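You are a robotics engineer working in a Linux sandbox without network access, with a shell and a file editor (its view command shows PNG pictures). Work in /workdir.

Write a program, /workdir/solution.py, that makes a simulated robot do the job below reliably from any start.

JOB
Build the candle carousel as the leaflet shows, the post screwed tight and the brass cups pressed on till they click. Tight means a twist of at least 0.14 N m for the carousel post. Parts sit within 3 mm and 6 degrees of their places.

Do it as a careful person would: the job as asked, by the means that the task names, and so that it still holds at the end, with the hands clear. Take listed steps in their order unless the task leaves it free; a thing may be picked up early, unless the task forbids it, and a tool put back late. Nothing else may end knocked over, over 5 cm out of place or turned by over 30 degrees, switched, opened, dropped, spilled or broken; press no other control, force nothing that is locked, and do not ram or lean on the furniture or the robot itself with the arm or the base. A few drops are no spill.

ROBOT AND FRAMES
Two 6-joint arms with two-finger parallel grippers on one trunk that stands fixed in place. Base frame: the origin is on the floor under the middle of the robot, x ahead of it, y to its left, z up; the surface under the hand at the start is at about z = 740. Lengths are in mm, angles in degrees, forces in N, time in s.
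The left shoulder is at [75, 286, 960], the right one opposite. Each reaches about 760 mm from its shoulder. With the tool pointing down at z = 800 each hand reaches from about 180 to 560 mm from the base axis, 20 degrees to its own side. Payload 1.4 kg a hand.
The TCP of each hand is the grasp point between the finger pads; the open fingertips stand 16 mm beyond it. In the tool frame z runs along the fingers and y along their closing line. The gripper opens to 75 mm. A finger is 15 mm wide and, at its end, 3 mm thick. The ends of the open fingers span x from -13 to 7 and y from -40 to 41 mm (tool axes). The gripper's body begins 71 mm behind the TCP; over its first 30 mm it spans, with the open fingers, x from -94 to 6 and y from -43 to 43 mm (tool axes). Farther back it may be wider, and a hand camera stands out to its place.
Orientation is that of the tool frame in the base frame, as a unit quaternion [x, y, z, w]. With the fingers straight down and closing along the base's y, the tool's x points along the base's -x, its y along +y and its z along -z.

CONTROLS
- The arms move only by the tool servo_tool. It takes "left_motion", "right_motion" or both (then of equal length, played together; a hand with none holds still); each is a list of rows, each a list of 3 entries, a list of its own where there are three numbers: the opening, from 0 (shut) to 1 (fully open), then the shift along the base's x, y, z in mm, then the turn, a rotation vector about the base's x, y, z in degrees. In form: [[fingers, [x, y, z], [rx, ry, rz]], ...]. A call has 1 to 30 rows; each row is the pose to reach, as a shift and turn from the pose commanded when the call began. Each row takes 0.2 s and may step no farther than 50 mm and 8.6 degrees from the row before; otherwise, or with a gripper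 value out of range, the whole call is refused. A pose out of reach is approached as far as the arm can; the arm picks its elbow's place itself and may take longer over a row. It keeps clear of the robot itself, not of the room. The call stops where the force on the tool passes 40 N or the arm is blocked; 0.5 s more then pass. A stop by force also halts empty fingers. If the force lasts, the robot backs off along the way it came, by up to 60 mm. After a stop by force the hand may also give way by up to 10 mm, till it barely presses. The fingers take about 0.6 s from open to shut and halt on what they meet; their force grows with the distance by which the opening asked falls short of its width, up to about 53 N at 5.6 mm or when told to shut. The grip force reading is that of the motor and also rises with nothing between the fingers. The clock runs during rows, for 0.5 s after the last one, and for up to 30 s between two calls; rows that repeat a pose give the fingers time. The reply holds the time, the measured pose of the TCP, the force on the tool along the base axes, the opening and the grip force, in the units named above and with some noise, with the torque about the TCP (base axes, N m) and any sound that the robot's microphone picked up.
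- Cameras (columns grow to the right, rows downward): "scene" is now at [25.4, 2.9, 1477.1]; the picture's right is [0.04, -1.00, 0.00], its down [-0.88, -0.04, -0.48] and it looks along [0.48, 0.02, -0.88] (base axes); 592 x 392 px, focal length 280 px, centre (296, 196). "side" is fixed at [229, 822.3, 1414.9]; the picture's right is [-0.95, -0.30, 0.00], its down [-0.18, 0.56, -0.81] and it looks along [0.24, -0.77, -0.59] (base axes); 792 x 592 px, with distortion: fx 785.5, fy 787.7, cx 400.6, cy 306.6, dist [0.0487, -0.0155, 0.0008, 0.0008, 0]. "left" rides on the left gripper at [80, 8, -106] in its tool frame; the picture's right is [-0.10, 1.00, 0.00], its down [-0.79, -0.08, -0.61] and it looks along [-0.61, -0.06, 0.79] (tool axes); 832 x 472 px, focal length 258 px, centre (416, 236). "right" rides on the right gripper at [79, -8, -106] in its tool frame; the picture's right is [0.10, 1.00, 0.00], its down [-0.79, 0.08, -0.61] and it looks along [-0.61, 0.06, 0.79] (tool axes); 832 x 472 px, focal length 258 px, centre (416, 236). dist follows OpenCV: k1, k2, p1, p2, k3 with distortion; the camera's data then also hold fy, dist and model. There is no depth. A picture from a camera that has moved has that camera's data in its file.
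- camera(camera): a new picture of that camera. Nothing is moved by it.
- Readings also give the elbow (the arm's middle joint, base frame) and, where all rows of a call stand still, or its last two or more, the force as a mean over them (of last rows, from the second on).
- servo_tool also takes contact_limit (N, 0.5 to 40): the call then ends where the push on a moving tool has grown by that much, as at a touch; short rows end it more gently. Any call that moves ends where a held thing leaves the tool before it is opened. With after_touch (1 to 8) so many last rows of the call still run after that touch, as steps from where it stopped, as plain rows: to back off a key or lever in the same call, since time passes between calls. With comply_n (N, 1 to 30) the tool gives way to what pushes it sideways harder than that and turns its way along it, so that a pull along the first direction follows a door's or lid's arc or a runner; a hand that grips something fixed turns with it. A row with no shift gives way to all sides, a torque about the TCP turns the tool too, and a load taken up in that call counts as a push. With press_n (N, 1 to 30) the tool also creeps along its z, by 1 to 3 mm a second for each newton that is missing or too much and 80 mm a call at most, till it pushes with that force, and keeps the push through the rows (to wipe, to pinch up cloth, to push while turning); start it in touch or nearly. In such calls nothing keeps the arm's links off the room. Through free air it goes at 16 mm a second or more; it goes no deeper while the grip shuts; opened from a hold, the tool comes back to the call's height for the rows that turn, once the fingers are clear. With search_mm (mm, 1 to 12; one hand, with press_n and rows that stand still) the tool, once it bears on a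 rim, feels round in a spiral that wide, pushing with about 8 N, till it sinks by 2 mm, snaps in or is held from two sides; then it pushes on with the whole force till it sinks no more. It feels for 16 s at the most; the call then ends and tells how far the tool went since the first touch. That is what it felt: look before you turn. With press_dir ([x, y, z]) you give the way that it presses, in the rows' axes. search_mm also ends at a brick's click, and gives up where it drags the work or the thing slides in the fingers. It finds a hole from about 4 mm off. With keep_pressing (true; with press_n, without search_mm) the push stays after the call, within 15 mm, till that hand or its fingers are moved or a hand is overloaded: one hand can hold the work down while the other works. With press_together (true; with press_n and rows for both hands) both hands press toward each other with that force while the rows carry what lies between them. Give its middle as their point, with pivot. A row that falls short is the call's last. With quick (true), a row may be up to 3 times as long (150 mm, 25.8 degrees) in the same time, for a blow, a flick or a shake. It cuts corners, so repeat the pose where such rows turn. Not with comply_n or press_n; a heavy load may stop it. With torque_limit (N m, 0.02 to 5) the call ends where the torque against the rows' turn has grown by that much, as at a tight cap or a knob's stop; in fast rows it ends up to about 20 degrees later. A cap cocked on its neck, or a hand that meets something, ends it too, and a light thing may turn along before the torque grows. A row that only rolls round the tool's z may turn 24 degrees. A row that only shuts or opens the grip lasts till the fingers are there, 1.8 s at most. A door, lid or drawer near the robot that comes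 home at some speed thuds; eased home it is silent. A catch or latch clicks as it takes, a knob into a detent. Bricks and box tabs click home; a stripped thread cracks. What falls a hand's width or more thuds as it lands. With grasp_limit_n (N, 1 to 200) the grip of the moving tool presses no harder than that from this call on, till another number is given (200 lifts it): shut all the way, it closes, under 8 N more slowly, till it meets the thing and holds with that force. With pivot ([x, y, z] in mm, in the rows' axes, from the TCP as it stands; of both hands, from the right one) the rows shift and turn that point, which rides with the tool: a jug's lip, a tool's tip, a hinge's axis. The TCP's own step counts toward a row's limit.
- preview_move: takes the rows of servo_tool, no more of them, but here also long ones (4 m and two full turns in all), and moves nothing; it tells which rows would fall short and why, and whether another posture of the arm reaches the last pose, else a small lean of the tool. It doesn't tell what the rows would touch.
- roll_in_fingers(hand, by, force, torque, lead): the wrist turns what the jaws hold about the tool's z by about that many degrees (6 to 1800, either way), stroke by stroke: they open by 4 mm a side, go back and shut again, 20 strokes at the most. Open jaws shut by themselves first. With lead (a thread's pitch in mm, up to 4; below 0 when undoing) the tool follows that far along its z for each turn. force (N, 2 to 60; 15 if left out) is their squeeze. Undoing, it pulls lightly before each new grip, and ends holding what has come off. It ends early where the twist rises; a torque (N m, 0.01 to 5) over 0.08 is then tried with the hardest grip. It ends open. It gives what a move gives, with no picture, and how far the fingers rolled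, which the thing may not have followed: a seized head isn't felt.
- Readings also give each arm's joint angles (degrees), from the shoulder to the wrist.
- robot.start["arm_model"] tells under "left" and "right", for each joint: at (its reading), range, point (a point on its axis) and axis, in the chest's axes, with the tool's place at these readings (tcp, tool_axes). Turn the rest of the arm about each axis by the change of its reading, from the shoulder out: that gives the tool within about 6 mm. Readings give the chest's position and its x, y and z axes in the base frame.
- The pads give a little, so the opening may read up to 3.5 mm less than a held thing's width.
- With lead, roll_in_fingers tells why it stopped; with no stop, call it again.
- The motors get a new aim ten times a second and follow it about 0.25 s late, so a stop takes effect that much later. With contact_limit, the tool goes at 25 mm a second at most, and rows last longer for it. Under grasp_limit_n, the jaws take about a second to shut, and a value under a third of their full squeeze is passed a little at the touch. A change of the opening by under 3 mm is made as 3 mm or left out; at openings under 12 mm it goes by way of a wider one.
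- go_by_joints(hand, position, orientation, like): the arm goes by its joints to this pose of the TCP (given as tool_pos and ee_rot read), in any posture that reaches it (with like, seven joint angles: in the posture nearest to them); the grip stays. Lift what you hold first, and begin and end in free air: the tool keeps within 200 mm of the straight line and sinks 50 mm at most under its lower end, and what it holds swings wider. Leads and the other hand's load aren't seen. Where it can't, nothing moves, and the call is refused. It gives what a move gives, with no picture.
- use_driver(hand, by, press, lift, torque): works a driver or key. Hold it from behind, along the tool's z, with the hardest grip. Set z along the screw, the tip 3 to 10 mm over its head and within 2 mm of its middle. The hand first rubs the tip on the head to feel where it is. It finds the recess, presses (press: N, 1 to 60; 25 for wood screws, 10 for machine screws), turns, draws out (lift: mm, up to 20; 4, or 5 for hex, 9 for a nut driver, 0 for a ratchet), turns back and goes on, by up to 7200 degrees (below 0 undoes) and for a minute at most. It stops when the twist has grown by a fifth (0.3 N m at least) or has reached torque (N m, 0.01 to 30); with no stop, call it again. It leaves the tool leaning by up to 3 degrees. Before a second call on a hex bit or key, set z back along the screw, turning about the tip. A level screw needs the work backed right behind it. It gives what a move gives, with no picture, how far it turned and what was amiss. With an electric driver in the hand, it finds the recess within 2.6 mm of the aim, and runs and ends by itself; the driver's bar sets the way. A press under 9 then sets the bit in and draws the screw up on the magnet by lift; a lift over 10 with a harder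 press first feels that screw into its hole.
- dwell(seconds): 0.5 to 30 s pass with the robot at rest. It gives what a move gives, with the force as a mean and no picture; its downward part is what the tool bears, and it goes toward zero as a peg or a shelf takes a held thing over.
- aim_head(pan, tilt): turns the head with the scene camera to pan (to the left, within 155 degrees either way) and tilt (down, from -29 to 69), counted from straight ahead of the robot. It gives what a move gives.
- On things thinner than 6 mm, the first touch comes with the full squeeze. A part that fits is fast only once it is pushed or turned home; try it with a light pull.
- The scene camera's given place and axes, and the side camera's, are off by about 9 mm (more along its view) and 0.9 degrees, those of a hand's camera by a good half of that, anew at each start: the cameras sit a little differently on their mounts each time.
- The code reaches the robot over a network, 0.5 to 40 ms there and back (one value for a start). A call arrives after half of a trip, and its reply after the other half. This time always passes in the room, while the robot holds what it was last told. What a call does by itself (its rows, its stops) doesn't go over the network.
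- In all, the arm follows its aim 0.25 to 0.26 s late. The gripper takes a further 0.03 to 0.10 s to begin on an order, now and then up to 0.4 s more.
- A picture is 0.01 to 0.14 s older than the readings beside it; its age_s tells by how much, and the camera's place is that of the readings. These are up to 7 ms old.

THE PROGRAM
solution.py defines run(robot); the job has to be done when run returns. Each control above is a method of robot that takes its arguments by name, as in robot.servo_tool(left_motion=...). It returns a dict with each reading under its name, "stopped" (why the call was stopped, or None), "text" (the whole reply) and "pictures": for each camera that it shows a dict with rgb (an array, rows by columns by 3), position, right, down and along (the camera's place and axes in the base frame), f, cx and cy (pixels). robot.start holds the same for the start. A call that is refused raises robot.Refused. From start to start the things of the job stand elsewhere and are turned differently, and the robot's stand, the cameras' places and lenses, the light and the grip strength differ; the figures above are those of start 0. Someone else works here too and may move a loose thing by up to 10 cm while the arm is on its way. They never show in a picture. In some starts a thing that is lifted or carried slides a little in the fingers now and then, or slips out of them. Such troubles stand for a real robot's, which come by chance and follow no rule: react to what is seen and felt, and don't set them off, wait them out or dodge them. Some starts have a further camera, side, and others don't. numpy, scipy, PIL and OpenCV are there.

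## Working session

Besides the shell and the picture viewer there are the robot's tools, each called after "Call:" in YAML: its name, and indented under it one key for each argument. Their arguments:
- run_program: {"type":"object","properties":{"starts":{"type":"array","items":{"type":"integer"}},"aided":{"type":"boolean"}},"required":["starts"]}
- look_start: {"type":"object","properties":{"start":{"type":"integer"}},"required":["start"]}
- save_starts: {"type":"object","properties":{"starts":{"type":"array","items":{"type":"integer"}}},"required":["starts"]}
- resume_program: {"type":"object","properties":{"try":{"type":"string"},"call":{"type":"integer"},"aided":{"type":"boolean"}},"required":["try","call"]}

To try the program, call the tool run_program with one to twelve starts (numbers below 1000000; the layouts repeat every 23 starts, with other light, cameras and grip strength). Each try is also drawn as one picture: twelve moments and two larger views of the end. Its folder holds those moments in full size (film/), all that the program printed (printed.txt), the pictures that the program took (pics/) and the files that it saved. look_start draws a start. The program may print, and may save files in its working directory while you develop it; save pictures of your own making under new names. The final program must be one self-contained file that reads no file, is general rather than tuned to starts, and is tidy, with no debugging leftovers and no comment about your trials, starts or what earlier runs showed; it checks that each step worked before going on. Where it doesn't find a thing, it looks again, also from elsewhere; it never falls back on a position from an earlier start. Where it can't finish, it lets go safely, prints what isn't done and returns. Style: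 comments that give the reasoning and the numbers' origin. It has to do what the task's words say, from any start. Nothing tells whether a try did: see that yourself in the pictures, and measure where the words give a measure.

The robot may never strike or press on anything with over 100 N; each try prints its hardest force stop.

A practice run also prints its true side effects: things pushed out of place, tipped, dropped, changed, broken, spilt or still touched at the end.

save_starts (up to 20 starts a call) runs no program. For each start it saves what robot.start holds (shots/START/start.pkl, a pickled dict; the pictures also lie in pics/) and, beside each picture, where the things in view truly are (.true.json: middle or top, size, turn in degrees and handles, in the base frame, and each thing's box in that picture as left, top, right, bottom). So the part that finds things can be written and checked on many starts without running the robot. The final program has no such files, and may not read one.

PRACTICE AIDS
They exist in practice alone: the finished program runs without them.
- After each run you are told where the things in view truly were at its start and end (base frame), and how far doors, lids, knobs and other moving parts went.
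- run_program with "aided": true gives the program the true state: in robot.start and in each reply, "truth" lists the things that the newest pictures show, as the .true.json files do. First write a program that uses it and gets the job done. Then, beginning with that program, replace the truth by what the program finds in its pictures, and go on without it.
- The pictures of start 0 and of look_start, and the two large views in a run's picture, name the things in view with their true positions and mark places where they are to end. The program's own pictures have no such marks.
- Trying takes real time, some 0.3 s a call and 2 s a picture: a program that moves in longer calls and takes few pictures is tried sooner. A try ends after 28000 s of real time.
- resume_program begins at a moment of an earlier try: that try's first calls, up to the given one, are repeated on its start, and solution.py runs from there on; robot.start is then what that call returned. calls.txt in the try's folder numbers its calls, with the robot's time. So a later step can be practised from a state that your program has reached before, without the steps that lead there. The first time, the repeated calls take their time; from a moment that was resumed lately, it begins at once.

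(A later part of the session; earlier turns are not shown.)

View /workdir/v/a.png

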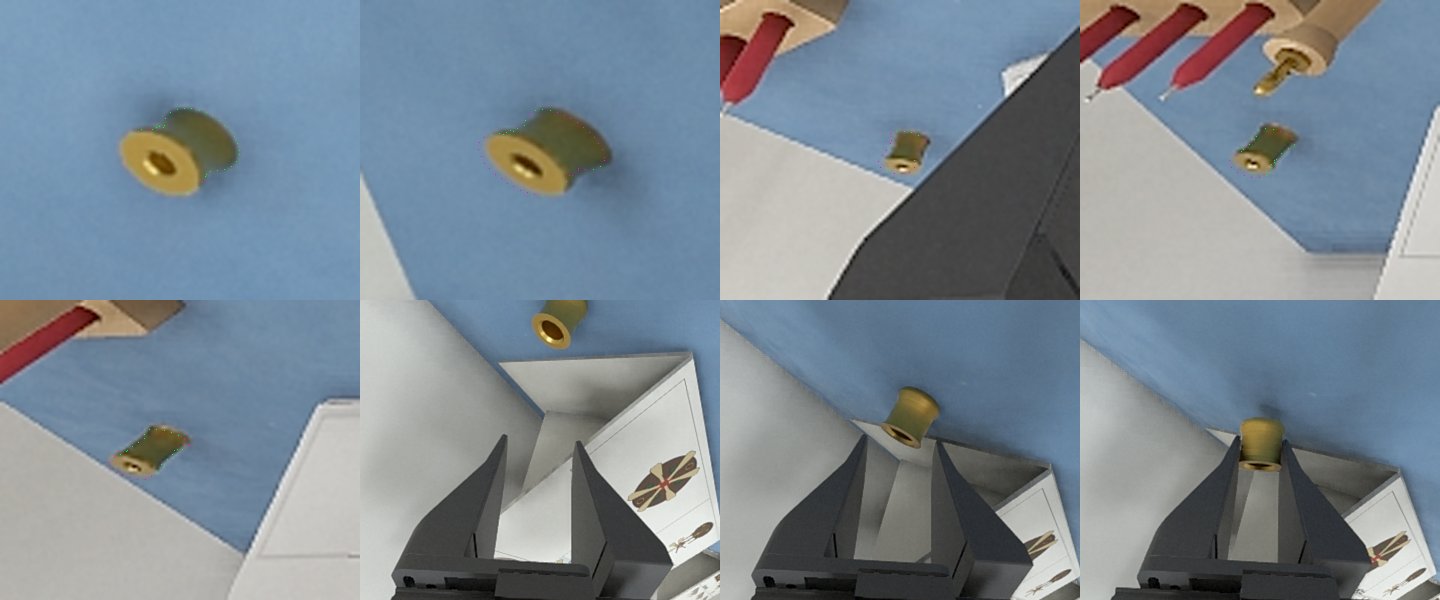

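```bash
cd /workdir && ls && wc -l src/*.py && cat src/f_parts.py
```

```text
__pycache__
build.py
cap.txt
carries_45.pkl
cm.py
cm2.py
cm3.py
col.py
cov.py
cs.py
cz.py
dev.py
dr.py
dz.py
dz2.py
dz3.py
e.py
e1.py
ed.py
exp1.py
exp2.py
exp3.py
exp4.py
exp5.py
f3.py
f4.py
f5.py
f6.py
f7.py
fallback_043.py
fb.py
fing.py
fit0.py
fit1.py
fit2.py
fl.py
fm.py
fr.py
geo.py
geo1.py
geo2.py
geo3.py
geo4.py
geo5.py
geo6.py
hb.py
hb2.py
hb3.py
hb3_candle.npy
hb3_cup.npy
hb3_hub.npy
hb3_tree.npy
hb3_vane.npy
hb4.py
hb5.py
hb6.py
hb7.py
hd.py
hv.py
hy.py
hy2.py
jl.py
k1.py
k2.py
kin0.py
lf.py
lg.py
lg2.py
lj.py
lv.py
main.py
mem.py
mem2.py
mg.py
mon.txt
nr.py
o1.txt
o2.txt
o5.py
off.py
pf.py
pics
pr.py
prof.out
rec.py
resume.txt
rp.py
runs
see.py
shots
single_050.py
sl.py
sl2.py
solution.py
sp.py
src
src_036
src_039
src_043
src_044
src_045
src_046
src_049
src_052
start0
stub.py
sv.py
t.py
t2.py
t3.py
t4.py
t5.py
tg.py
tl.py
tm.py
tm2.py
tr.sh
trk.py
truth.py
ts.py
tv.pkl
u.py
u2.py
u3.py
v
vp.py
vw.py
wk.py
wr.py
   109 src/a_frames.py
   150 src/b_shapes.py
   258 src/c_vision.py
   269 src/d_arm.py
   109 src/e_calibrate.py
   206 src/f_parts.py
   186 src/g_world.py
   326 src/h_plan.py
   254 src/i_bench.py
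   339 src/j_handle.py
   307 src/k_job.py
  2513 total


# ---------------------------------------------------------------------------------------------
# The kinds of parts, and finding them
# ---------------------------------------------------------------------------------------------

def leaning(angle):
    """Which way is up, in a round part's frame, when its axis leans by this much."""
    return apply(turn(angle * Y), Z)


class Kind:
    """`rests` are the ways a part can lie: which way is up in its frame, and the heights of
    its lowest point above the table (on a rack or on the base it is not 0). They are the faces
    of the part's hull that have its centre of mass above them. A part that is let go leaning by
    `rocks` rights itself; that is half the angle at which it would fall over."""

    def __init__(self, name, shape, count, rocks, rests):
        self.name, self.shape, self.count = name, shape, count
        self.rocks, self.rests = rocks, rests
        self.round = shape is not VANE
        self.usual = 1 if self.round else 3  # how many of the rests occur without a fall

    def in_rack(self, pose):
        foot = apply(pose, self.shape.corners)[:, 2].min() - TABLE
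        return self.shape in (CANDLE, VANE) and tilt(pose) < 10 and 2.5 < foot < 16

    def showing(self, pose):
        """The shape of a loose part, without what is hidden in the candles' rack."""
        return CANDLE.sunk(14) if self.round and self.in_rack(pose) else self.shape

    def resting(self, up, yaw=0.0, place=(0, 0), height=0.0):
        """The pose in which the part rests with its middle over a place."""
        up = unit(np.array(up, float))
        pose = turn(yaw * Z) @ turn(swing(up, Z) if up[2] > -0.999 else 180 * X)
        return shift([*(place - apply(pose, self.shape.middle)[:2]),
                      TABLE + height - apply(pose, self.shape.corners)[:, 2].min()]) @ pose


ON_SIDE, BLADE_FLAT = (0.106, -0.982, 0.159), (-0.16, -0.54, 0.83)  # the usual rests of a vane
UPSIDE_DOWN = (0, 0.2, -0.98)
# Attitudes from which a vane that is let go tips into the first two, by its centre of mass.
TIPS_ON_SIDE, TIPS_FLAT = (0.14, -0.93, -0.34), (-0.13, -0.62, 0.77)
NEARLY_UPRIGHT = (-0.14, -0.17, 0.97)
KINDS = {kind.name: kind for kind in (
    Kind("post", POST, 1, 7, [(Z, [0]), (leaning(92), [0, 20])]),
    Kind("tree", TREE, 4, 10, [(Z, [0, 20]), (leaning(100), [0, 20])]),
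    Kind("cup", CUP, 4, 25, [(Z, [0, 20]), (leaning(90), [0, 20]), (-Z, [0, 20])]),
    Kind("candle", CANDLE, 4, 5, [(Z, [0, 6]), (leaning(90), [0, 20])]),
    Kind("hub", HUB, 1, 20, [(Z, [0, 20]), (leaning(90), [0]), (-Z, [0, 20])]),
    Kind("vane", VANE, 6, 0, [(ON_SIDE, [0, 20]), (BLADE_FLAT, [0, 10, 20]), ((-0.05, 0, 1), [11]),
                              (UPSIDE_DOWN, [0, 20]), ((-0.04, 0.66, -0.75), [0]),
                              ((0.132, 0.991, 0), [0])]))}
LEVELS = np.arange(0, 133, CELL)  # heights above the table; the post's wood ends at 124


def right_way_round(kind, shots, pose):
    """Turns a pose over if the part only looks the same that way up.

    A vane cannot lie rolled by 7 to 22 degrees, but one that is upside down seems to.
    A cup's foot is flat from 5 mm outwards, whereas its top has a bore of radius 7. Between rings
    at 6 and 10 mm the log of the colour differs by under 0.25 on the foot, over 0.45 on the top.
    """
    if kind.shape is VANE and 7 < heading([pose[2, 2], -pose[2, 1]]) < 22:
        middle = apply(pose, VANE.middle)
        return kind.resting(UPSIDE_DOWN, heading(pose[:, 0]), middle[:2],
                            20 * (middle[2] > TABLE + 22))
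    votes = 0.0
    for shot, (height, outward) in itertools.product(shots, ((0, -1), (24.4, 1))):
        rings = shot.project(apply(pose, [circle(radius, height) for radius in (6.2, 10)]))
        sight = shot.eye[:3, 3] - apply(pose, height * Z)
        facing = outward * unit(sight) @ pose[:3, 2]
        if kind.shape is CUP and facing > 0.35 and shot.sees(np.vstack(rings)).all():
            contrast = np.median(norm(np.diff(np.log(sample(shot.raw, rings) + 4.0), axis=0)))
            votes += outward * min(contrast - 0.35, 0.3) * (facing / norm(sight)) ** 2
    return pose if votes >= 0 else pose @ turn(180 * Y, CUP.middle)


class Survey:
    """Several pictures merged into a grid of small cubes over the table.

    For each colour a cube holds the pictures' vote, from 1 (all show that colour there) to -1
    (all show bare table behind it). Any other colour may be something in the way, so it counts
    only a third against.
    """

    def __init__(self, shots):
        self.shots = shots
        names = ["table", "beech", "green", "brass", "red", "birch"]
        sums = np.zeros((len(LEVELS), *GRID, len(names) + 1), np.float32)
        cells = CORNER + CELL * np.moveaxis(np.indices(GRID), 0, -1)
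        for shot in shots:
            seen = 1 - shot.hidden
            layers = [shot.colour(name) * seen for name in names] + [np.float32(seen)]
            nearness = np.float32(200**2 / (200**2 + norm(cells - shot.eye[:2, 3]) ** 2))
            for some in (slice(0, 4), slice(4, 7)):  # OpenCV warps four layers at the most
                image = np.dstack(layers[some])
                for k, level in enumerate(LEVELS):
                    sums[k, ..., some] += (shot.flat(image, TABLE + level, CORNER, GRID, CELL)
                                           * nearness[..., None])
        sums[..., :-1] /= sums[..., -1:] + 0.05
        self.shares = dict(zip(names, np.moveaxis(sums, -1, 0)))

    def votes(self, colour):
        own, table = self.shares[colour], self.shares["table"]
        return own - table - (1 - own - table) / 3

    def showing(self, shape, pose):
        """The pictures that have a shape in view, the best first."""
        core = apply(pose, shape.core)
        merits = [(shot.sees(shot.project(core)).mean(), norm(shot.eye[:3, 3] - core[0]))
                  for shot in self.shots]
        return [self.shots[k] for k in np.argsort([far / 1000 - seen for seen, far in merits])
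                if merits[k][0] > 0.7]

    def presence(self, shape, pose):
        """The best pictures' vote for a shape's colour inside it, against the table's and the
        base's. Other colours may be something in front, so they don't count."""
        votes = []
        for shot in self.showing(shape, pose)[:5]:
            uv = shot.project(apply(pose, shape.core))[None]
            own = shot.colour(shape.colour, uv)
            behind = np.maximum(shot.colour("table", uv), shot.colour("brown", uv))
            votes.append((own - behind * (1 - own)).mean())
        return np.mean(votes) if votes else 0.0

    def askew(self, shape, pose):
        """The pose of a tree that has been knocked askew in its shallow hole; else `pose` itself.
        Upright ones seem to lean by 8 degrees at the most."""
        shots = self.showing(shape, pose)[:5]
        if shape is not TREE or not shots:
            return pose
        fit = Fit(shots, TREE.sunk(7.5), pose, [3, 3, 3, 12, 12, 1], (10, 7, 5, 3, 2))
        return fit.pose if tilt(fit.pose) > 12 and fit.share > 0.6 else pose

    def guesses(self, kind):
        """Resting poses in which a kind's shape covers its colour and little else, best first:
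        (score, whether it is a usual rest, pose)."""
        votes = self.votes(kind.shape.colour)
        seeds = np.argwhere(votes[:12].max(0) > 0.25)
        votes = np.pad(votes, ((0, 30), (30, 30), (30, 30)), constant_values=-1)
        strides = np.array([votes.shape[2], 1, votes[0].size])
        anchors = (seeds + 30) @ strides[:2]
        guesses = []
        # End for end a lying part covers much the same cubes, so both ways get their guesses.
        for (rest, (up, heights)), half in itertools.product(enumerate(kind.rests), (0, 180)):
            yaws = [0] if kind.round and abs(up[2]) > 0.99 else range(half, half + 180, 8)
            if half not in yaws:
                continue
            poses = [kind.resting(up, yaw, height=h) for h in heights for yaw in yaws]
            scores = np.zeros((len(poses), len(seeds)))
            for score, pose in zip(scores, poses):
                for points, sign in ((kind.shape.core, 1), (kind.shape.halo, -1)):
                    cubes = np.rint((apply(pose, points) - TABLE * Z) / CELL).astype(int)
                    cubes = cubes[cubes[:, 2] >= 0]
                    score += sign * votes.ravel()[anchors[:, None] + cubes @ strides].mean(1)
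            best, left = scores.argmax(0), scores.max(0)
            for _ in range(kind.count + (14 if rest < kind.usual else 4)):
                if not len(left) or left.max() < (0.25 if rest < kind.usual else 0.5):
                    break
                k = left.argmax()
                guesses.append((left[k], rest < kind.usual,
                                shift([*(CORNER + CELL * seeds[k]), 0]) @ poses[best[k]]))
                left[norm(seeds - seeds[k]) * CELL < 20] = 0
        return sorted(guesses, key=lambda guess: -guess[0] - guess[1])

    def confirm(self, kind, pose):
        """Fits a guess to the pictures that show it best; returns the pose and how well it fits."""
        shots = self.showing(kind.shape, pose)[:5]
        if not shots:
            return pose, 0.0
        lean = 0.3 if kind.round and abs(pose[2, 2]) > 0.99 else 6
        pose = Fit(shots, kind.showing(pose), pose, [4, 4, 0.3, lean, lean, 6], (5, 3, 2)).pose
        shares = sorted(Fit([s], kind.showing(pose), pose, [1.5, 1.5, 1.5, 1, 1, 1], (3, 2)).share
                        for s in shots)
        return right_way_round(kind, self.showing(kind.shape, pose), pose), np.mean(shares[-3:])

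    def find(self, kind, base, taken, seats, fallen):
        """The poses of the parts of one kind, the surest first, leaving out those in `taken`.

        A hub, cup or vane looks much the same upside down, but is hardly so unless one has
        `fallen`. A part that has slipped from the fingers may also be in one of the free `seats`.
        True parts fit with a share of 0.7 or more; wax bars and the like reach 0.5.
        """
        def possible(pose):
            return (BASE.distance(apply(inv(base) @ pose, kind.shape.core)) < -4).mean() < 0.1 \
                and not any(overlap(kind, pose, other) for other in taken)

        checked, bonus = [], 0.2 if fallen else 1.0
        seats = [self.askew(kind.shape, pose) for pose in seats * fallen]
        in_seats = [(1.5 * self.presence(kind.shape, pose), True, pose) for pose in seats]
        for score, usual, pose in in_seats + self.guesses(kind):
            rival = max([c[0] for c in checked if overlap(kind, pose, c[2])] + [0])
            if score > 0.25 and rival < score + bonus * usual + 1.9 and possible(pose):
                pose, share = self.confirm(kind, pose)
                if share > (0.45 if usual else 0.6) and score + 2 * share > 1.8 and possible(pose):
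                    checked.append((score + 2 * share + bonus * usual, score + 2 * share, pose))
        found = []
        for _, merit, pose in sorted(checked, key=lambda c: -c[0]):
            if not any(overlap(kind, pose, other) for _, other in found):
                found.append((merit, pose))
        return [pose for _, pose in sorted(found, key=lambda f: -f[0])]


def overlap(kind, pose, other):
    return (kind.shape.distance(apply(inv(other) @ pose, kind.shape.core)) < 4).mean() > 0.25
```

```bash
cd /workdir && cat src/h_plan.py && cat off.py
```

```text
# ---------------------------------------------------------------------------------------------
# Planning: which hand takes which part how, and where it is set down on the way if need be
# ---------------------------------------------------------------------------------------------

PAD = np.array([0.5, 0, 11.5])  # the middle of the pads' ends, 4.5 mm short of the tips
PUSH = {"cup": 28}  # N; the cups snap on at 13 to 28 N, all other parts slide in with less than 5
SPINS = np.array([turn(a * Z) for a in range(0, 360, 12)])


class Grasp:
    """`pose` is the tool in the part's frame, `width` what lies between the pads.

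    `awkward` is what it costs to put the part into its seat this way. A `loose` grasp only
    serves to bring it nearer, and the part may turn in it. One that comes at a `skew` to the
    part's faces turns it by `squaring` (in the tool frame) as the fingers shut.
    """

    def __init__(self, at, orientation, pitch, width, slack, cost, awkward=0.0, loose=False,
                 skew=0.0):
        square, self.pose = (shift(at) @ orientation @ tool_pose(np.zeros(3), yaw, pitch)
                             @ shift(-PAD) for yaw in (skew - wrap(skew, 90), skew))
        self.squaring = inv(square) @ self.pose
        self.width, self.opening, self.cost, self.loose = width, width + 2 * slack, cost, loose
        # Beyond a pitch of 20 the camera sees a seat too flatly to tell how far away it is, and
        # below -10 the part hides it.
        beyond = max(pitch - 20, -10 - pitch, 0)
        self.awkward = awkward + beyond / 5 + (beyond / 12) ** 2


def round_grasps(height, width, steepest=45, awkward=0.0):
    """Across the axis. Pitches beyond `steepest` only serve to turn a fallen part over."""
    pitches = [-45, -30, -15, 0, 10, 20, 30, 38, 45, 55, 63, 75, 90, 105, 125, 135, 150, 170, 195,
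               215, -55, -38]
    return [Grasp(height * Z, np.eye(4), pitch, width, 7,
                  min(abs(pitch - 15) / 40, 1) + (abs(pitch) > steepest), awkward)
            for pitch in pitches]


def rolled_grasps(height, width, rolls):
    """For a round part that stands very far or very near: the higher up it is held and the more
    the hand is rolled, the farther the hand can lean before it meets the table."""
    return [Grasp(height * Z, turn(roll * X), pitch, width, 7, 3 + abs(roll) / 24, np.inf, True)
            for roll in rolls for pitch in (45, 50, -30)]


def lying_grasps(height, width, skews):
    """For a fallen part that lies far away or hemmed in: from above, askew to its axis."""
    return [Grasp(height * Z, turn(end * Y), pitch, width, 6 + abs(wrap(skew, 90)) / 6,
                  7 + abs(wrap(skew, 90)) / 16, np.inf, True, skew)
            for end in (-90, 90) for pitch in (-25, 0, 22, 42) for skew in skews]


def vane_grasps():
    """Grasps from the sides of the vane's length, each facing either way at several pitches.

    The first ones hold the bar by its sides with the camera over the tenon, and only they put
    it in. A far vane is only reached by a leaning hand, which has to take it as it can.
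    """
    square = [(0, 0, (11, 0, 8.5), 10), (0, 180, (16, 0, 8.5), 10)] + [
        (side, yaw, at, width) for side, at, width in
        ((90, (20, -2, 6), 12), (180, (21, 0, 3.5), 10), (270, (20, 2, 6), 12)) for yaw in (0, 180)]
    grasps = [Grasp(at, turn(side * X) @ turn(yaw * Z), pitch, width, 5,
                    (side > 90) + abs(pitch - 10) / 50, np.inf if side else yaw / 20)
              for side, yaw, at, width in square for pitch in (-35, -20, 0, 15, 26, 38)]
    loose = [(side, yaw, 0, (22, 0, 8), 11, (-20, 0, 15, 26))  # upright in the rack
             for side in (-13, 13) for yaw in (0, 180)]
    loose += [(side, yaw, skew, at, width, (-20, 0, 15, 26, 38, 44))  # as it lies, in three ways
              for sides, at, width in (((61, 71, 83, 95, 105), (22, -2, 6), 12),
                                       ((10, 22, 33, 58), (24, -1, 8), 13),
                                       ((170, 192, 212), (24, 0, 4), 11))
              for side in sides for yaw in (0, 180) for skew in (-32, -16, 0, 16, 32)]
    loose += [(81, yaw, 0, (0, -5, z), 9, (15, 26, 32, 38))  # on its side, by the tenon's ends
              for yaw, z in ((90, -8.8), (-90, -12))]
    loose += [(side, yaw, 0, (0, 0, -8.8), 9, (0,))  # the same upside down, to roll it over
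              for side in (143, 149, 155, 161, 190) for yaw in (90, -90)]
    return grasps + [Grasp(at, turn(side * X) @ turn(yaw * Z), pitch, width, 5 + abs(skew) / 4,
                           3 + abs(pitch - 10) / 50 + abs(skew) / 16 + abs(wrap(side, 90)) / 20
                           + (yaw % 180 > 0),
                           np.inf, True, skew)
                     for side, yaw, skew, at, width, pitches in loose for pitch in pitches]


# Trees are held by their widest tier, and by the top one to stand a fallen one up; the post by its
# neck. A candle is best held low: with a longer lever it turns in the fingers when its foot rubs
# on the cup.
GRASPS = {"post": round_grasps(90, 19.5) + lying_grasps(60, 17.5, (-30, 0, 30)),
          "tree": round_grasps(16.5, 28.5) + rolled_grasps(30, 23.4, (-12, 0, 12))
          + [Grasp(40.5 * Z, np.eye(4), pitch, 16, 8, 2, np.inf) for pitch in (-58, -54, 63, 67)]
          + lying_grasps(16, 28.5, (-25, 0, 25)) + lying_grasps(31, 23.4, (-25, 0, 25)),
          "cup": round_grasps(10, 24) + rolled_grasps(17, 24, (-24, -12, 12, 24))
          + lying_grasps(12, 24, (-90, -68, -22, 0, 22, 68, 90)),
          "candle": round_grasps(27, 14, 60) + round_grasps(45, 14, 60, 2.5)
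          + lying_grasps(33, 14, (-44, -22, 0, 22, 44)),
          "hub": round_grasps(18, 56) + rolled_grasps(20, 56, (-12, 12))
          + lying_grasps(18, 56, (0,)),
          "vane": vane_grasps()}


def way_out(tools):
    """The steepest way up on which open fingers stay beside what they have let go."""
    closing = tools[..., :3, 1]
    return unit(Z - closing * closing[..., 2:])


def lifted(tools, distance):
    tools = tools.copy()
    tools[..., :3, 3] += distance * way_out(tools)
    return tools


def stance_costs(arm, tools, grasp, room, push=0):
    """How cramped each tool pose is, by the joints' stops and by things nearby; inf if too much."""
    cost = np.full(len(tools), np.inf)
    postures, slack = arm.solve(tools)
    above, slack_above = arm.solve(lifted(tools, 35))
    slack = np.minimum(slack, slack_above + 2)
    k = np.flatnonzero(slack > 3)
    if len(k):
        # Fingertips have to come close to what is under them, but to nothing beside them. The
        # lower one of a rolled hand may brush the table as it opens, and so may a loose grasp.
        free = room.clearance(arm, np.array([postures[k], above[k]]), grasp.opening,
                              tips_rise=11).min(0)
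        under = room.around(tools[k], finger_balls(grasp.opening),
                            5 * np.abs(tools[k, 2:3, 1]) + 5 * grasp.loose)
        cramped = 4 * ramp(free, 16, 3) ** 2 + 5 * ramp(free, 7, 3) + 5 * (under < 0.8)
        strained = 1.5 * ramp(slack[k], 14, 3) ** 2 + np.abs(postures[k, 5]) / 400
        if push:  # pushing takes an aim far beyond the hand, which must not be in the robot
            aims = postures[k] + arm.spring(-push * Z, tools[k, None, :3, 3], postures[k])
            balls = hand_balls(grasp.width)
            spare = (from_platform(ride(forward(arm.side, aims), balls)) - balls[:, 3]).min(-1)
            strained += 12 * ramp(spare, 5, -15)
            strained += 3 * ramp(postures[k, 2], 56, 36)  # a stretched arm jams parts in seats
        cost[k] = np.where((free > 3) & (under > -2.2), cramped + strained, np.inf)
    return cost


def stances(ways, kind, poses, room, push=0):
    """For each pose of a part and each way (arm, grasp): the best stance's cost and tool pose."""
    spins = SPINS if kind.round else SPINS[:1]
    poses, costs, best = np.reshape(poses, (-1, 1, 4, 4)) @ spins, [], []
    for arm, grasp in ways:
        tools = poses @ grasp.pose
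        cost = np.full(tools.shape[:2], np.inf)
        # The closing line's slope: a rolling part is taken squarely, a loose grasp nearly so.
        slope = 0.45 if grasp.loose else 0.12 if kind.round else 1
        downward = (tools[..., 2, 2] < -0.2) & (np.abs(tools[..., 2, 1]) < slope)
        if downward.any():
            cost[downward] = stance_costs(arm, tools[downward], grasp, room, push)
        costs.append(cost.min(1) + grasp.cost / 2)
        best.append(tools[np.arange(len(poses)), cost.argmin(1)])
    return np.stack(costs, axis=1), np.stack(best, axis=1)


def resting_places(part, room, bare):
    """Poses on free spots of the table in which the part can be let go.

    Returns them, the risk of each, and for each the index of the pose in which it comes to rest.
    """
    kind = part.kind
    spots = box(range(220, 600, 20), range(-400, 401, 20), [TABLE + 20])
    cells = tuple(np.int32((spots[:, :2] - CORNER) / CELL).T)
    free = np.minimum(room.from_things(spots, 99),
                      CELL * ndimage.distance_transform_edt(bare)[cells])
    # Roomy spots that both arms reach are best; they are taken well apart.
    merit = np.where(free > 28, np.minimum(free, 80) - norm(spots[:, :2] - [340, 0]) / 10, -np.inf)
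    places = [apply(part.pose, kind.shape.middle)[:2]]
    while len(places) < (14 if kind.round else 24) and np.isfinite(merit.max()):
        places.append(spots[merit.argmax(), :2])
        merit[norm(spots[:, :2] - places[-1]) < 45] = -np.inf
    # Each entry: which way is up, at what height, the risk, and the entry that it settles into.
    if kind.round:
        releases = [(Z, 0, 0, 0)]
        if tilt(part.pose) > 20:
            releases += [(kind.rests[1][0], 0, 1, 1), (leaning(kind.rocks), 0, 0.5, 0)]
        if tilt(part.pose) > 135:
            releases.append((leaning(90 + kind.rocks), 0, 1.5, 1))
    else:
        releases = [(BLADE_FLAT, 0, 0, 0), (TIPS_FLAT, 0, 0.3, 0), (ON_SIDE, 0, 0, 2)]
        if part.pose[2, 2] > 0.95:
            releases.append((NEARLY_UPRIGHT, 0, 2, 0))
        elif part.pose[2, 1] > 0.1:
            releases += [(TIPS_ON_SIDE, 0, 1, 2), (UPSIDE_DOWN, 0, 0, 4)]
    poses, risks, settles, firsts = [], [], [], []
    for up, height, risk, into in releases:
        firsts.append(len(poses))
        own = [kind.resting(up, yaw, place, height) for place in places
               for yaw in ([0] if up is Z else range(0, 360, 20))]
        poses, risks = poses + own, risks + [risk] * len(own)
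        alike = len(own) // len(places) if releases[into][0] is Z else 1
        settles += [firsts[into] + k // alike for k in range(len(own))]
    poses, settles = np.array(poses), np.array(settles)
    points = ride(poses, kind.shape.core)
    free = np.minimum(room.from_things(points, 30), norm(points[..., :2] - room.base[:2]) - 100)
    free = free.min(1) - 3
    cells = np.clip(np.int32((points[..., :2] - CORNER) / CELL), 0, np.subtract(GRID, 1))
    good = (free > 8) & bare[cells[..., 0], cells[..., 1]].all(1)
    good &= good[settles]
    return poses[good], (risks + ramp(free, 20, 8))[good], (np.cumsum(good) - 1)[settles[good]]


def worth_trying(ways, part, room, loose_too):
    """Indices of ways to plan with: of the many loose grasps only the easiest few."""
    firm = [k for k, (_, grasp) in enumerate(ways) if not grasp.loose]
    if not loose_too:
        return firm
    ease = stances(ways, part.kind, [part.pose], room)[0][0] + part.failures
    return firm + [k for k in ease.argsort() if ways[k][1].loose and np.isfinite(ease[k])][:40]


class Leg:
    """One carry: an arm takes the part with `grasp` at tool pose `take` and lets go at `put`."""

    EFFORT = 2.0  # a further carry is worth this much in stance costs

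    def __init__(self, bench, part, seats, via_table=False, direct=True):
        """The first carry of the cheapest chain from the part's pose to any of the seats; without
        seats, a carry to some other place."""
        kind, held, ways = part.kind, part in bench.held(), bench.ways(part.kind.name)
        room, later = bench.room(part), bench.room(part, rotor=not kind.round)
        tried = [part.choice] * held + worth_trying(ways, part, room, via_table and not held)
        ways, failures = [ways[k] for k in tried], part.failures[tried]
        places, risks, settles = [], 0, []
        if via_table:
            places, risks, settles = resting_places(part, later, bench.bare)
        poses = [part.pose, *(seat.pose for seat in seats), *places]
        first_place = 1 + len(seats)

        def everywhere(ways, failures):
            costs, tools = map(np.concatenate, zip(
                stances(ways, kind, poses[:1], room),
                stances(ways, kind, poses[1:first_place], room, PUSH.get(kind.name, 5)),
                stances(ways, kind, places, later)))
            costs[:first_place] += failures
            costs[1:first_place] += [grasp.awkward for _, grasp in ways]
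            return costs, tools

        costs, tools = everywhere(ways, failures)
        if bench.built("vane"):  # the rotor may turn, so reaching under it is a risk
            costs[0] += 6 * np.isinf(stances(ways, kind, poses[:1], later)[0][0])
        to_go = np.r_[np.inf, np.zeros(len(seats)), np.full(len(places), np.inf)]
        for _ in range(3 * via_table):
            onward = costs[first_place:] + (costs + to_go[:, None]).min(0) + self.EFFORT
            to_go[first_place:] = onward.min(1)[settles] + risks
        to_go[1:first_place] = 0 if direct else np.inf
        if via_table and not seats:
            to_go[1:] = risks + 20 * (norm(places[:, :2, 3] - part.pose[:2, 3]) < 80)
        best = 0 if held else (costs[0] + (costs + to_go[:, None]).min(0)).argmin()
        self.part, self.choice, (self.arm, self.grasp) = part, tried[best], ways[best]
        costs, tools = costs[:, best], tools[:, best]
        if held:
            # It goes on as it now lies in the fingers; any place is better than none.
            actual = copy.copy(self.grasp)
            actual.pose, actual.loose = inv(part.held), kind.round and actual.loose
            new_costs, new_tools = (v[:, 0] for v in everywhere([(self.arm, actual)], failures[0]))
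            tools = np.where(np.isfinite(new_costs)[:, None, None], new_tools, tools)
            costs = np.r_[0, np.minimum(new_costs, costs + 60)[1:]]
            to_go[first_place:] = np.minimum(to_go[first_place:], 50)
            # After a failure chance has a say, so that the same goal isn't tried for ever.
            to_go += failures[0] * np.random.default_rng(int(failures[0])).random(len(to_go))
        goal = (costs + to_go).argmin()
        self.cost = costs[0] + costs[goal] + to_go[goal] + self.EFFORT
        self.take, self.put, self.goal = tools[0], tools[goal], poses[goal]
        self.held = part.held if held else inv(self.grasp.pose)
        self.seat = seats[goal - 1] if 0 < goal < first_place else None
        self.rest = places[settles[goal - first_place]] if goal >= first_place else self.goal


def raised(arm, posture, height, slant=(0, 0)):
    """Postures that take the TCP up to a height: in a line as far as the arm reaches, then on
    by turning the shoulder."""
    pose = arm.tool(posture)
    steps = [shift([*np.multiply(slant, min(dz, 90 / max(norm(slant), 0.9))), dz]) @ pose
             for dz in np.arange(0, max(height - pose[2, 3], 0) + 10, 10)]
    postures, slack = arm.solve(np.array(steps))
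    postures = np.vstack([posture, postures[1:][np.minimum.accumulate(slack[1:]) > 2]])
    while arm.tool(postures[-1])[2, 3] < height - 5 and postures[-1, 1] > -40:
        higher = np.minimum(postures[-1] + [0, -2, 0, 2, 0, 0], HIGHEST - 2)
        postures = np.vstack([postures, higher])
    return postures


def best_slant(arm, posture, room, load):
    """How far to go aside for each mm up, so that the hand comes out from among things."""
    def tightest(slant):
        free = room.clearance(arm, raised(arm, posture, 980, slant), arm.opening, load)
        return (free - np.minimum(free[0] + np.arange(len(free)) - 2.5, 12)).min()

    if tightest((0, 0)) > 0:
        return 0, 0
    return max((polar(aside, angle) for aside in (0, 0.2, 0.45, 0.9, 1.8)
                for angle in range(0, 360, 30)),
               key=lambda slant: min(tightest(slant), 1) - norm(slant))


def route(arm, goal, room, load=None, over=95):
    """A way through the joints to a posture: up, across and down, no higher than it has to be.

    Far moves keep `over` mm above the table: 95 clears any loose part, wherever it has been put.
    """
    start = arm.posture
    hang = 16 if load is None else max(16, arm.pose[2, 3] - apply(arm.pose, load)[:, 2].min())
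    far = norm(gap(arm.tool(goal), arm.pose)[:3]) > 40 or np.abs(goal - start).max() > 15
    lowest = TABLE + over + hang if far else 0
    heights = [lowest, *range(int(max(lowest, 850)) + 25, 1100, 25)]
    detours = [np.zeros(6)] + [np.array([swerve, -20 * pull, 25 * pull, -5 * pull, 0, 0])
                               for pull in (1, 0, 2) for swerve in (0, -20, 20) if pull or swerve]
    ends = room.clearance(arm, np.array([start, goal]), arm.opening, load).min()
    out, back = (best_slant(arm, posture, room, load) for posture in (start, goal))
    best = (-np.inf, None)
    for detour, height in itertools.product(detours, heights):
        up, down = raised(arm, start, height, out), raised(arm, goal, height, back)[::-1]
        via = np.clip((up[-1] + down[0]) / 2 + detour, LOWEST + 2, HIGHEST - 2)
        across = densify(np.array([up[-1], via, down[0]]), 1.0)
        path = densify(np.vstack([up, across, down]), 1.0)
        if arm.tool(across)[:, 2, 3].min() < lowest - 15:
            continue
        free = room.clearance(arm, path, arm.opening, load).min()
        if free > min(ends - 2.5, 15) and room.clearance(
                arm, across, arm.opening, load).min() > (15 if far else ends - 2.5):
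            return path
        best = max(best, (free, path), key=lambda option: option[0])
    if best[0] < min(ends - 3, 5):
        raise Trouble(f"no clear way for the {arm.name} arm")
    return best[1]
"development only: offline look at checkpoints"
import dev,main,numpy as np,glob,time
from main import *
def ck(run,k,n):
    j=dev.load(f'/workdir/runs/{int(run):03d}_start{k}/ck_{n}.pkl'); j.__class__=main.Builder; return j
def desc(p):
    up=p[2,:3]; return '(%.0f,%.0f,%.0f) yaw %.0f up %s'%(*p[:3,3],heading(p[:,0]),np.round(up,1))
def plot(j,extra=(),path='v/a.png',scale=1.3):
    "top view: x up, y left"
    W,H=int(1300*scale),int(640*scale); im=np.full((H,W,3),60,np.uint8); f=lambda p:np.int32(np.c_[(650-np.atleast_2d(p)[:,1])*scale,(780-np.atleast_2d(p)[:,0])*scale])
    if j.bare is not None:
        for q in f(CORNER+CELL*np.argwhere(j.bare)): cv2.circle(im,tuple(q),3,(110,90,70),-1)
    c=j.clutter[j.clutter[:,2].argsort()]
    for p,q in zip(c,f(c)): v=int(min(255,90+(p[2]-740)*1.5)); cv2.circle(im,tuple(q),3,(v,v,v),-1)
    cv2.circle(im,tuple(f(j.base[:3,3])[0]),int(100*scale),(40,70,120),-1)
    col=dict(post=(120,170,220),tree=(0,200,0),cup=(0,220,255),candle=(0,0,255),hub=(60,60,220),vane=(170,230,250))
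    def sh(shape,pose,c,t=-1):
        for pc in shape.pieces:
            h=cv2.convexHull(f(apply(pose,pc))); cv2.fillConvexPoly(im,h,c) if t<0 else cv2.polylines(im,[h],True,c,t)
    for p in j.parts: sh(p.shape,p.pose,col[p.kind.name])
    for shape,pose,c in extra: sh(shape,pose,c,1)
    if path: cv2.imwrite(path,im)
    return im
def first(k):
    "the newest first-look checkpoint of a layout"
    f=sorted(g for g in glob.glob(f'/workdir/runs/*_start{k}/ck_50.pkl'))[-1]; j=dev.load(f); j.__class__=main.Builder
    for a in j.arms: a.reading=forward(a.side,view_posture(a,PARKED))
    return j
```

```bash
cd /workdir && cat src/k_job.py
```

```text
# ---------------------------------------------------------------------------------------------
# The job
# ---------------------------------------------------------------------------------------------

PATIENCE = 36  # steps without a further part built in; a step that goes wrong counts thrice


class Builder(Hands):
    def __init__(self, robot):
        super().__init__(robot)
        self.refused = robot.Refused
        self.tight = self.shifted = False
        self.last = None  # the part that was carried last

    def hemmed_in(self, vane):
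        """Whether the finished rotor would be in the way of lifting a loose vane."""
        apart = norm(apply(vane.pose, VANE.corners)[:, :2] - self.base[:2, 3]).min()
        room = self.room(vane, rotor=True)
        return apart < 124 or apart < 260 and stances(
            self.ways("vane"), vane.kind, [vane.pose], room)[0].min() > 2.5

    def plan(self, name):
        """The cheapest next carry; parts are only set down on the way if that is much easier."""
        seats = self.free_seats(name) if name == self.due() else []
        parts = self.held() or self.loose(name)
        if not parts:
            raise Trouble(f"no loose {name} is in sight")
        groups = [parts]
        if name == "vane" and not self.built("vane") and len(parts) > 1:
            groups.insert(0, [vane for vane in parts if self.hemmed_in(vane)])
        for group in filter(None, groups):
            direct = group is parts or len(group) == 1
            leg = min((Leg(self, part, seats, False, direct) for part in group),
                      key=lambda leg: leg.cost)
            # The nearest parts go first, which makes room for setting down the others.
            for part in sorted(group, key=lambda part: part.failures.sum() * 100
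                               + part.pose[0, 3] * (part is not self.last)):
                if leg.cost > 4.5:
                    leg = min(leg, Leg(self, part, seats, True, direct), key=lambda leg: leg.cost)
                if leg.cost < 16:
                    break
            if np.isfinite(leg.cost):
                return leg
        return self.make_room(parts)

    def make_room(self, parts):
        """For parts that find no way to a seat: a carry that takes one of them to a better place,
        or else takes away its nearest loose neighbour."""
        def apart(other):
            return min(norm(other.pose[:2, 3] - part.pose[:2, 3]) for part in parts)

        others = [part for part in self.parts if not part.seat and part is not self.last]
        for other in sorted(others, key=apart):
            if apart(other) < 160 and not self.held():
                leg = Leg(self, other, [], True)
                if np.isfinite(leg.cost):
                    return leg
        raise Trouble(f"no hand can bring a {parts[0].kind.name} to its seat")

    def rotor_turn(self):
        """By how much to turn the rotor so that a free slot is easy to reach; 0 if one is."""
        hub, room = self.built("hub")[0], self.room(*self.built("vane"))
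        ways = [(arm, grasp) for arm, grasp in self.ways("vane") if grasp.awkward < 5]
        angles = np.arange(-180, 180, 10)
        seats = self.free_seats("vane")
        poses = [hub.pose @ turn(a * Z) @ seat.home for a in angles for seat in seats]
        costs = stances(ways, KINDS["vane"], poses, room, push=5)[0]
        costs = (costs + [grasp.awkward for _, grasp in ways]).reshape(len(angles), -1)
        # The rotor doesn't stop exactly, so the angles next to the chosen one have to do as well.
        safe = np.minimum(ndimage.maximum_filter1d(costs, 3, axis=0, mode="wrap"), costs + 4).min(1)
        best = (safe + np.abs(angles) / 60).argmin()
        return angles[best] * (costs[angles == 0].min() > safe[best] + Leg.EFFORT)

    def turn_rotor(self, angle):
        """Turns the rotor as far that way as a hand can, with a vane between its open fingers."""
        hub, room = self.built("hub")[0], self.room(*self.built("vane"))
        # The fingers go 5 mm, or 10 degrees, before they touch the bar.
        turns = np.array([turn(np.sign(angle) * a * Z) for a in range(0, abs(angle) + 11, 5)])
        options, by_the_bar = [], GRASPS["vane"][:12]
        for arm, vane, grasp in itertools.product(self.arms, self.built("vane"), by_the_bar):
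            costs = stance_costs(arm, hub.pose @ turns @ vane.seat.home @ grasp.pose, grasp, room)
            count = np.argmax(np.r_[costs, np.inf] > 1.5)
            options.append((count - grasp.cost - grasp.awkward / 8, count, arm, vane, grasp))
        _, count, arm, vane, grasp = max(options, key=lambda option: option[0])
        if count < 4:
            return False
        arm.opening = grasp.opening
        self.travel(arm, self.hover(arm, vane.pose @ grasp.pose, 50))
        for height in (18, 2):
            self.find_seat(arm.look(), hub, True)
            arm.move(shift(height * Z) @ vane.pose @ grasp.pose, 0.3)
        tools = shift(2 * Z) @ hub.pose @ turns[:count] @ vane.seat.home @ grasp.pose
        arm.follow(arm.solve(tools)[0], 0.3)
        hub.home = hub.home @ turns[count - 3]
        self.set_base(self.base)
        self.back_out(arm)
        self.find_seat(arm.look(), hub, True)
        return True

    def base_place(self, middle):
        """A free place from which the base's seats are neither too near nor too far.

        Setting it down misses by up to 8 mm, and the base has to stay within 50 mm of its place.
        """
        wanted = np.clip(np.clip(middle[0], 330, 430) - middle[0], -33, 33)
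        things = np.vstack([self.clutter] + [apply(part.pose, part.shape.skin)
                                             for part in self.parts if not part.seat])
        places = middle + box(wanted * np.array([1, 0.75, 0.5]), (0, -12, 12), (0,))
        return next((place for place in places
                     if abs(wanted) > 25 and norm((things - place)[:, :2]).min() > 110), middle)

    def shift_base(self, arm, way):
        """With open fingers round the post: lifts the base a little and sets it down aside."""
        lead, start = arm.lead, arm.pose
        arm.grip(0, 40)
        arm.lean(18 * Z, rows=5)  # its weight of 4 N and the joints' friction take half of this
        goal = shift(way + (arm.pose - start)[2, 3] * Z) @ start
        arm.move(goal, 0.15)
        arm.settle(goal, (2, 2, 6))
        arm.follow([arm.solve(shift(way - 5 * Z) @ start)[0] + lead], 0.15)
        arm.relax(lead)
        arm.grip(45)
        self.set_base(shift((arm.pose - start)[:3, 3] * [1, 1, 0]) @ self.base)
        self.find_seat(arm.look(), None, True)

    def screw(self, post):
        """Turns the post home, stroke by stroke."""
        spins = np.array([turn(a * Z) for a in range(180, -181, -4)])
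        room, options = self.room(post), []
        for arm, grasp in itertools.product(self.arms, GRASPS["post"][2:8]):
            tools = shift(post.pose[:3, 3]) @ spins @ grasp.pose
            postures, slack = arm.solve(tools)
            good = ((slack > 5) & (arm.solve(lifted(tools, 35))[1] > 0)
                    & (room.clearance(arm, postures, 45) > 10))
            runs, count = ndimage.label(good)
            options += [((runs == k).sum() - 10 * grasp.cost + postures[runs == k, 2].min() / 10,
                         arm, tools[runs == k]) for k in range(1, count + 1)]
        if not options:
            raise Trouble("no hand can turn the post")
        _, arm, tools = max(options, key=lambda option: option[0])
        first, place = post.pose[:3, 3].copy(), self.base_place(self.base[:3, 3])

        def arc(sink=0.0, back=0.0):
            """A stroke round the post; `back` of what the base has drifted is undone on the way."""
            drift, kept = post.pose[:3, 3] - first, np.linspace(1, 1 - back, len(tools))
            return arm.solve(np.array([shift(drift * [share, share, 1] - sink * Z) @ tool
                                       for share, tool in zip(kept, tools)]))[0]

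        def thread_left():
            shot = arm.look()
            self.find_seat(shot, None, True)
            fit = Fit([shot], POST, post.pose, [0.5, 0.5, 3, 0.5, 0.5, 1], (5, 3, 2))
            post.home = shift((inv(self.base) @ fit.pose)[2, 3] * Z)
            self.set_base(self.base)
            return post.home[2, 3] - 20

        arm.opening = 45
        self.travel(arm, self.hover(arm, tools[0], 60))
        thread_left()
        arm.move(arm.tool(arc()[0]))
        left = thread_left()
        for _ in range(30):
            arm.settle(arm.tool(arc()[0]), (1, 1, 3))
            lead = arm.lead
            arm.grip(0, 40)
            # Pushing down keeps the base from sliding or turning along.
            stroke = arc(1, 0.5)
            stroke += arm.spring(-12 * Z, post.pose[:3, 3], stroke)
            arm.follow(stroke[:1], 0.3)
            stopped = arm.follow(stroke, 1.0 if left > 1.3 else 0.6, torque_limit=0.25)
            arm.relax(lead)
            arm.grip(45)
            arm.follow(arc()[:np.abs(arc() - arm.posture).sum(1).argmin() + 1][::-1])
            left = thread_left()
            if stopped and "torque" in stopped and left < 0.8:
                post.home = post.seat.home = shift(20 * Z)
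                self.set_base(self.base)
                way = (place - self.base[:3, 3]) * [1, 1, 0]
                self.tight = self.shifted or norm(way) < 15
                if not self.tight:  # one more stroke follows, to be sure that it has stayed tight
                    self.shifted = True
                    arm.follow(arc()[:len(tools) // 2])
                    self.shift_base(arm, way)
                arm.opening = 75
                return self.back_out(arm, 60)
        raise Trouble("the post does not get tight")

    def carry(self, leg):
        """One carry. If it goes wrong, that way of holding the part counts as worse from now on."""
        arm, part, blame = leg.arm, leg.part, 3
        self.last, fallen = part, self.fallen.copy()
        try:
            if not arm.load and not self.take(leg):
                blame = 1
                return
            self.fallen.add(part.kind.name)
            if leg.grasp.loose:  # the part may have turned in the fingers
                self.feel_held(arm.look(), part, loose=True)
                leg = self.plan(part.kind.name)
            if leg.seat and not self.approach(leg):
                leg = self.plan(part.kind.name)
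                if leg.seat:
                    self.approach(leg)
            if not leg.seat:
                self.set_down(leg)
            elif not self.install(leg):
                return
            blame, self.fallen = 0, fallen
        finally:
            part.failures[leg.choice] += blame

    def install(self, leg):
        arm, part = leg.arm, leg.part
        if not self.insert(leg):
            return False
        part.seat, part.home = leg.seat, leg.seat.home
        if part.kind.name == "vane":
            part.home = part.home @ DROOP
        if part.kind.name == "hub":
            part.home = inv(leg.seat.bearer.pose) @ spun_like(part.kind, leg.seat.pose,
                                                              arm.pose @ part.held)
        self.set_base(self.base)
        self.let_go(leg)
        return self.check(arm.look(), part)

    def check(self, shot, part):
        """Whether a part that has been let go sits at its home; if not, it counts as loose."""
        self.find_seat(shot, part.seat.bearer, False)
        fit = Fit([shot], part.showing, part.pose, [0.5, 0.5, 4, 2, 2, 2], (6, 4, 3, 2))
        off = gap(fit.pose, part.pose)
        snapped = part.shape is CUP  # that tells its height better than a picture does
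        if fit.share > 0.35 and (snapped or off[2] < 2.8 and norm(off[3:5]) < 7):
            return True
        part.seat, part.pose = None, fit.pose
        if fit.share < 0.6:
            raise Trouble(f"a {part.kind.name} is not in its seat")
        return False

    def retreat(self):
        """Stops pushing, frees fingers that hold no part, and rises out of whatever is near."""
        for arm in self.busy if self.parts else []:
            arm.relax(0)
            if not arm.load and arm.opening == 0:
                arm.grip(min(arm.width + 12, 75))
            self.back_out(arm, 30)

    def due(self):
        """The kind of part whose turn it is; None if all are built in."""
        return next((name for name, kind in KINDS.items() if len(self.built(name)) < kind.count),
                    None)

    def step(self):
        if self.held():
            return self.carry(self.plan(self.held()[0].kind.name))
        if self.built("post") and not self.tight:
            return self.screw(self.built("post")[0])
        if self.due() == "vane" and self.built("vane"):
            angle = self.rotor_turn()
            if angle and self.turn_rotor(angle):
                return None
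        return self.carry(self.plan(self.due()))

    def build(self):
        """Works till a last look confirms that all is built, or till it gets no further."""
        troubles, most, idle, sure = 0, 0, 0, False
        while idle < PATIENCE:
            try:
                if not sure:
                    self.retreat()
                    if self.bare is None:
                        self.first_look(troubles)
                    else:
                        self.look_again(troubles)
                    if not self.due():
                        return
                self.step()
                sure = bool(self.due())
            except (Trouble, self.refused) as trouble:
                print("Trouble:", trouble)
                troubles, idle, sure = troubles + 1, idle + 2, False
            most, idle = (len(self.built()), 0) if len(self.built()) > most else (most, idle + 1)

    def stand_back(self):
        """Sets down what is still held, and takes both hands away."""
        for arm in sorted(self.arms, key=lambda arm: not arm.load):
            try:
                if arm.load:
                    self.retreat()
                    self.set_down(Leg(self, arm.load, [], True))
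                self.park(arm)
            except (Trouble, self.refused) as trouble:
                print("Trouble:", trouble)


def run(robot):
    builder = Builder(robot)
    try:
        builder.build()
    finally:
        builder.stand_back()
    lacking = [f"{kind.count - len(builder.built(name))} x {name}" for name, kind in KINDS.items()
               if len(builder.built(name)) < kind.count]
    if not builder.tight:
        lacking.append("tightening the post")
    print("Not done: " + ", ".join(lacking) if lacking else "The carousel is built.")
```

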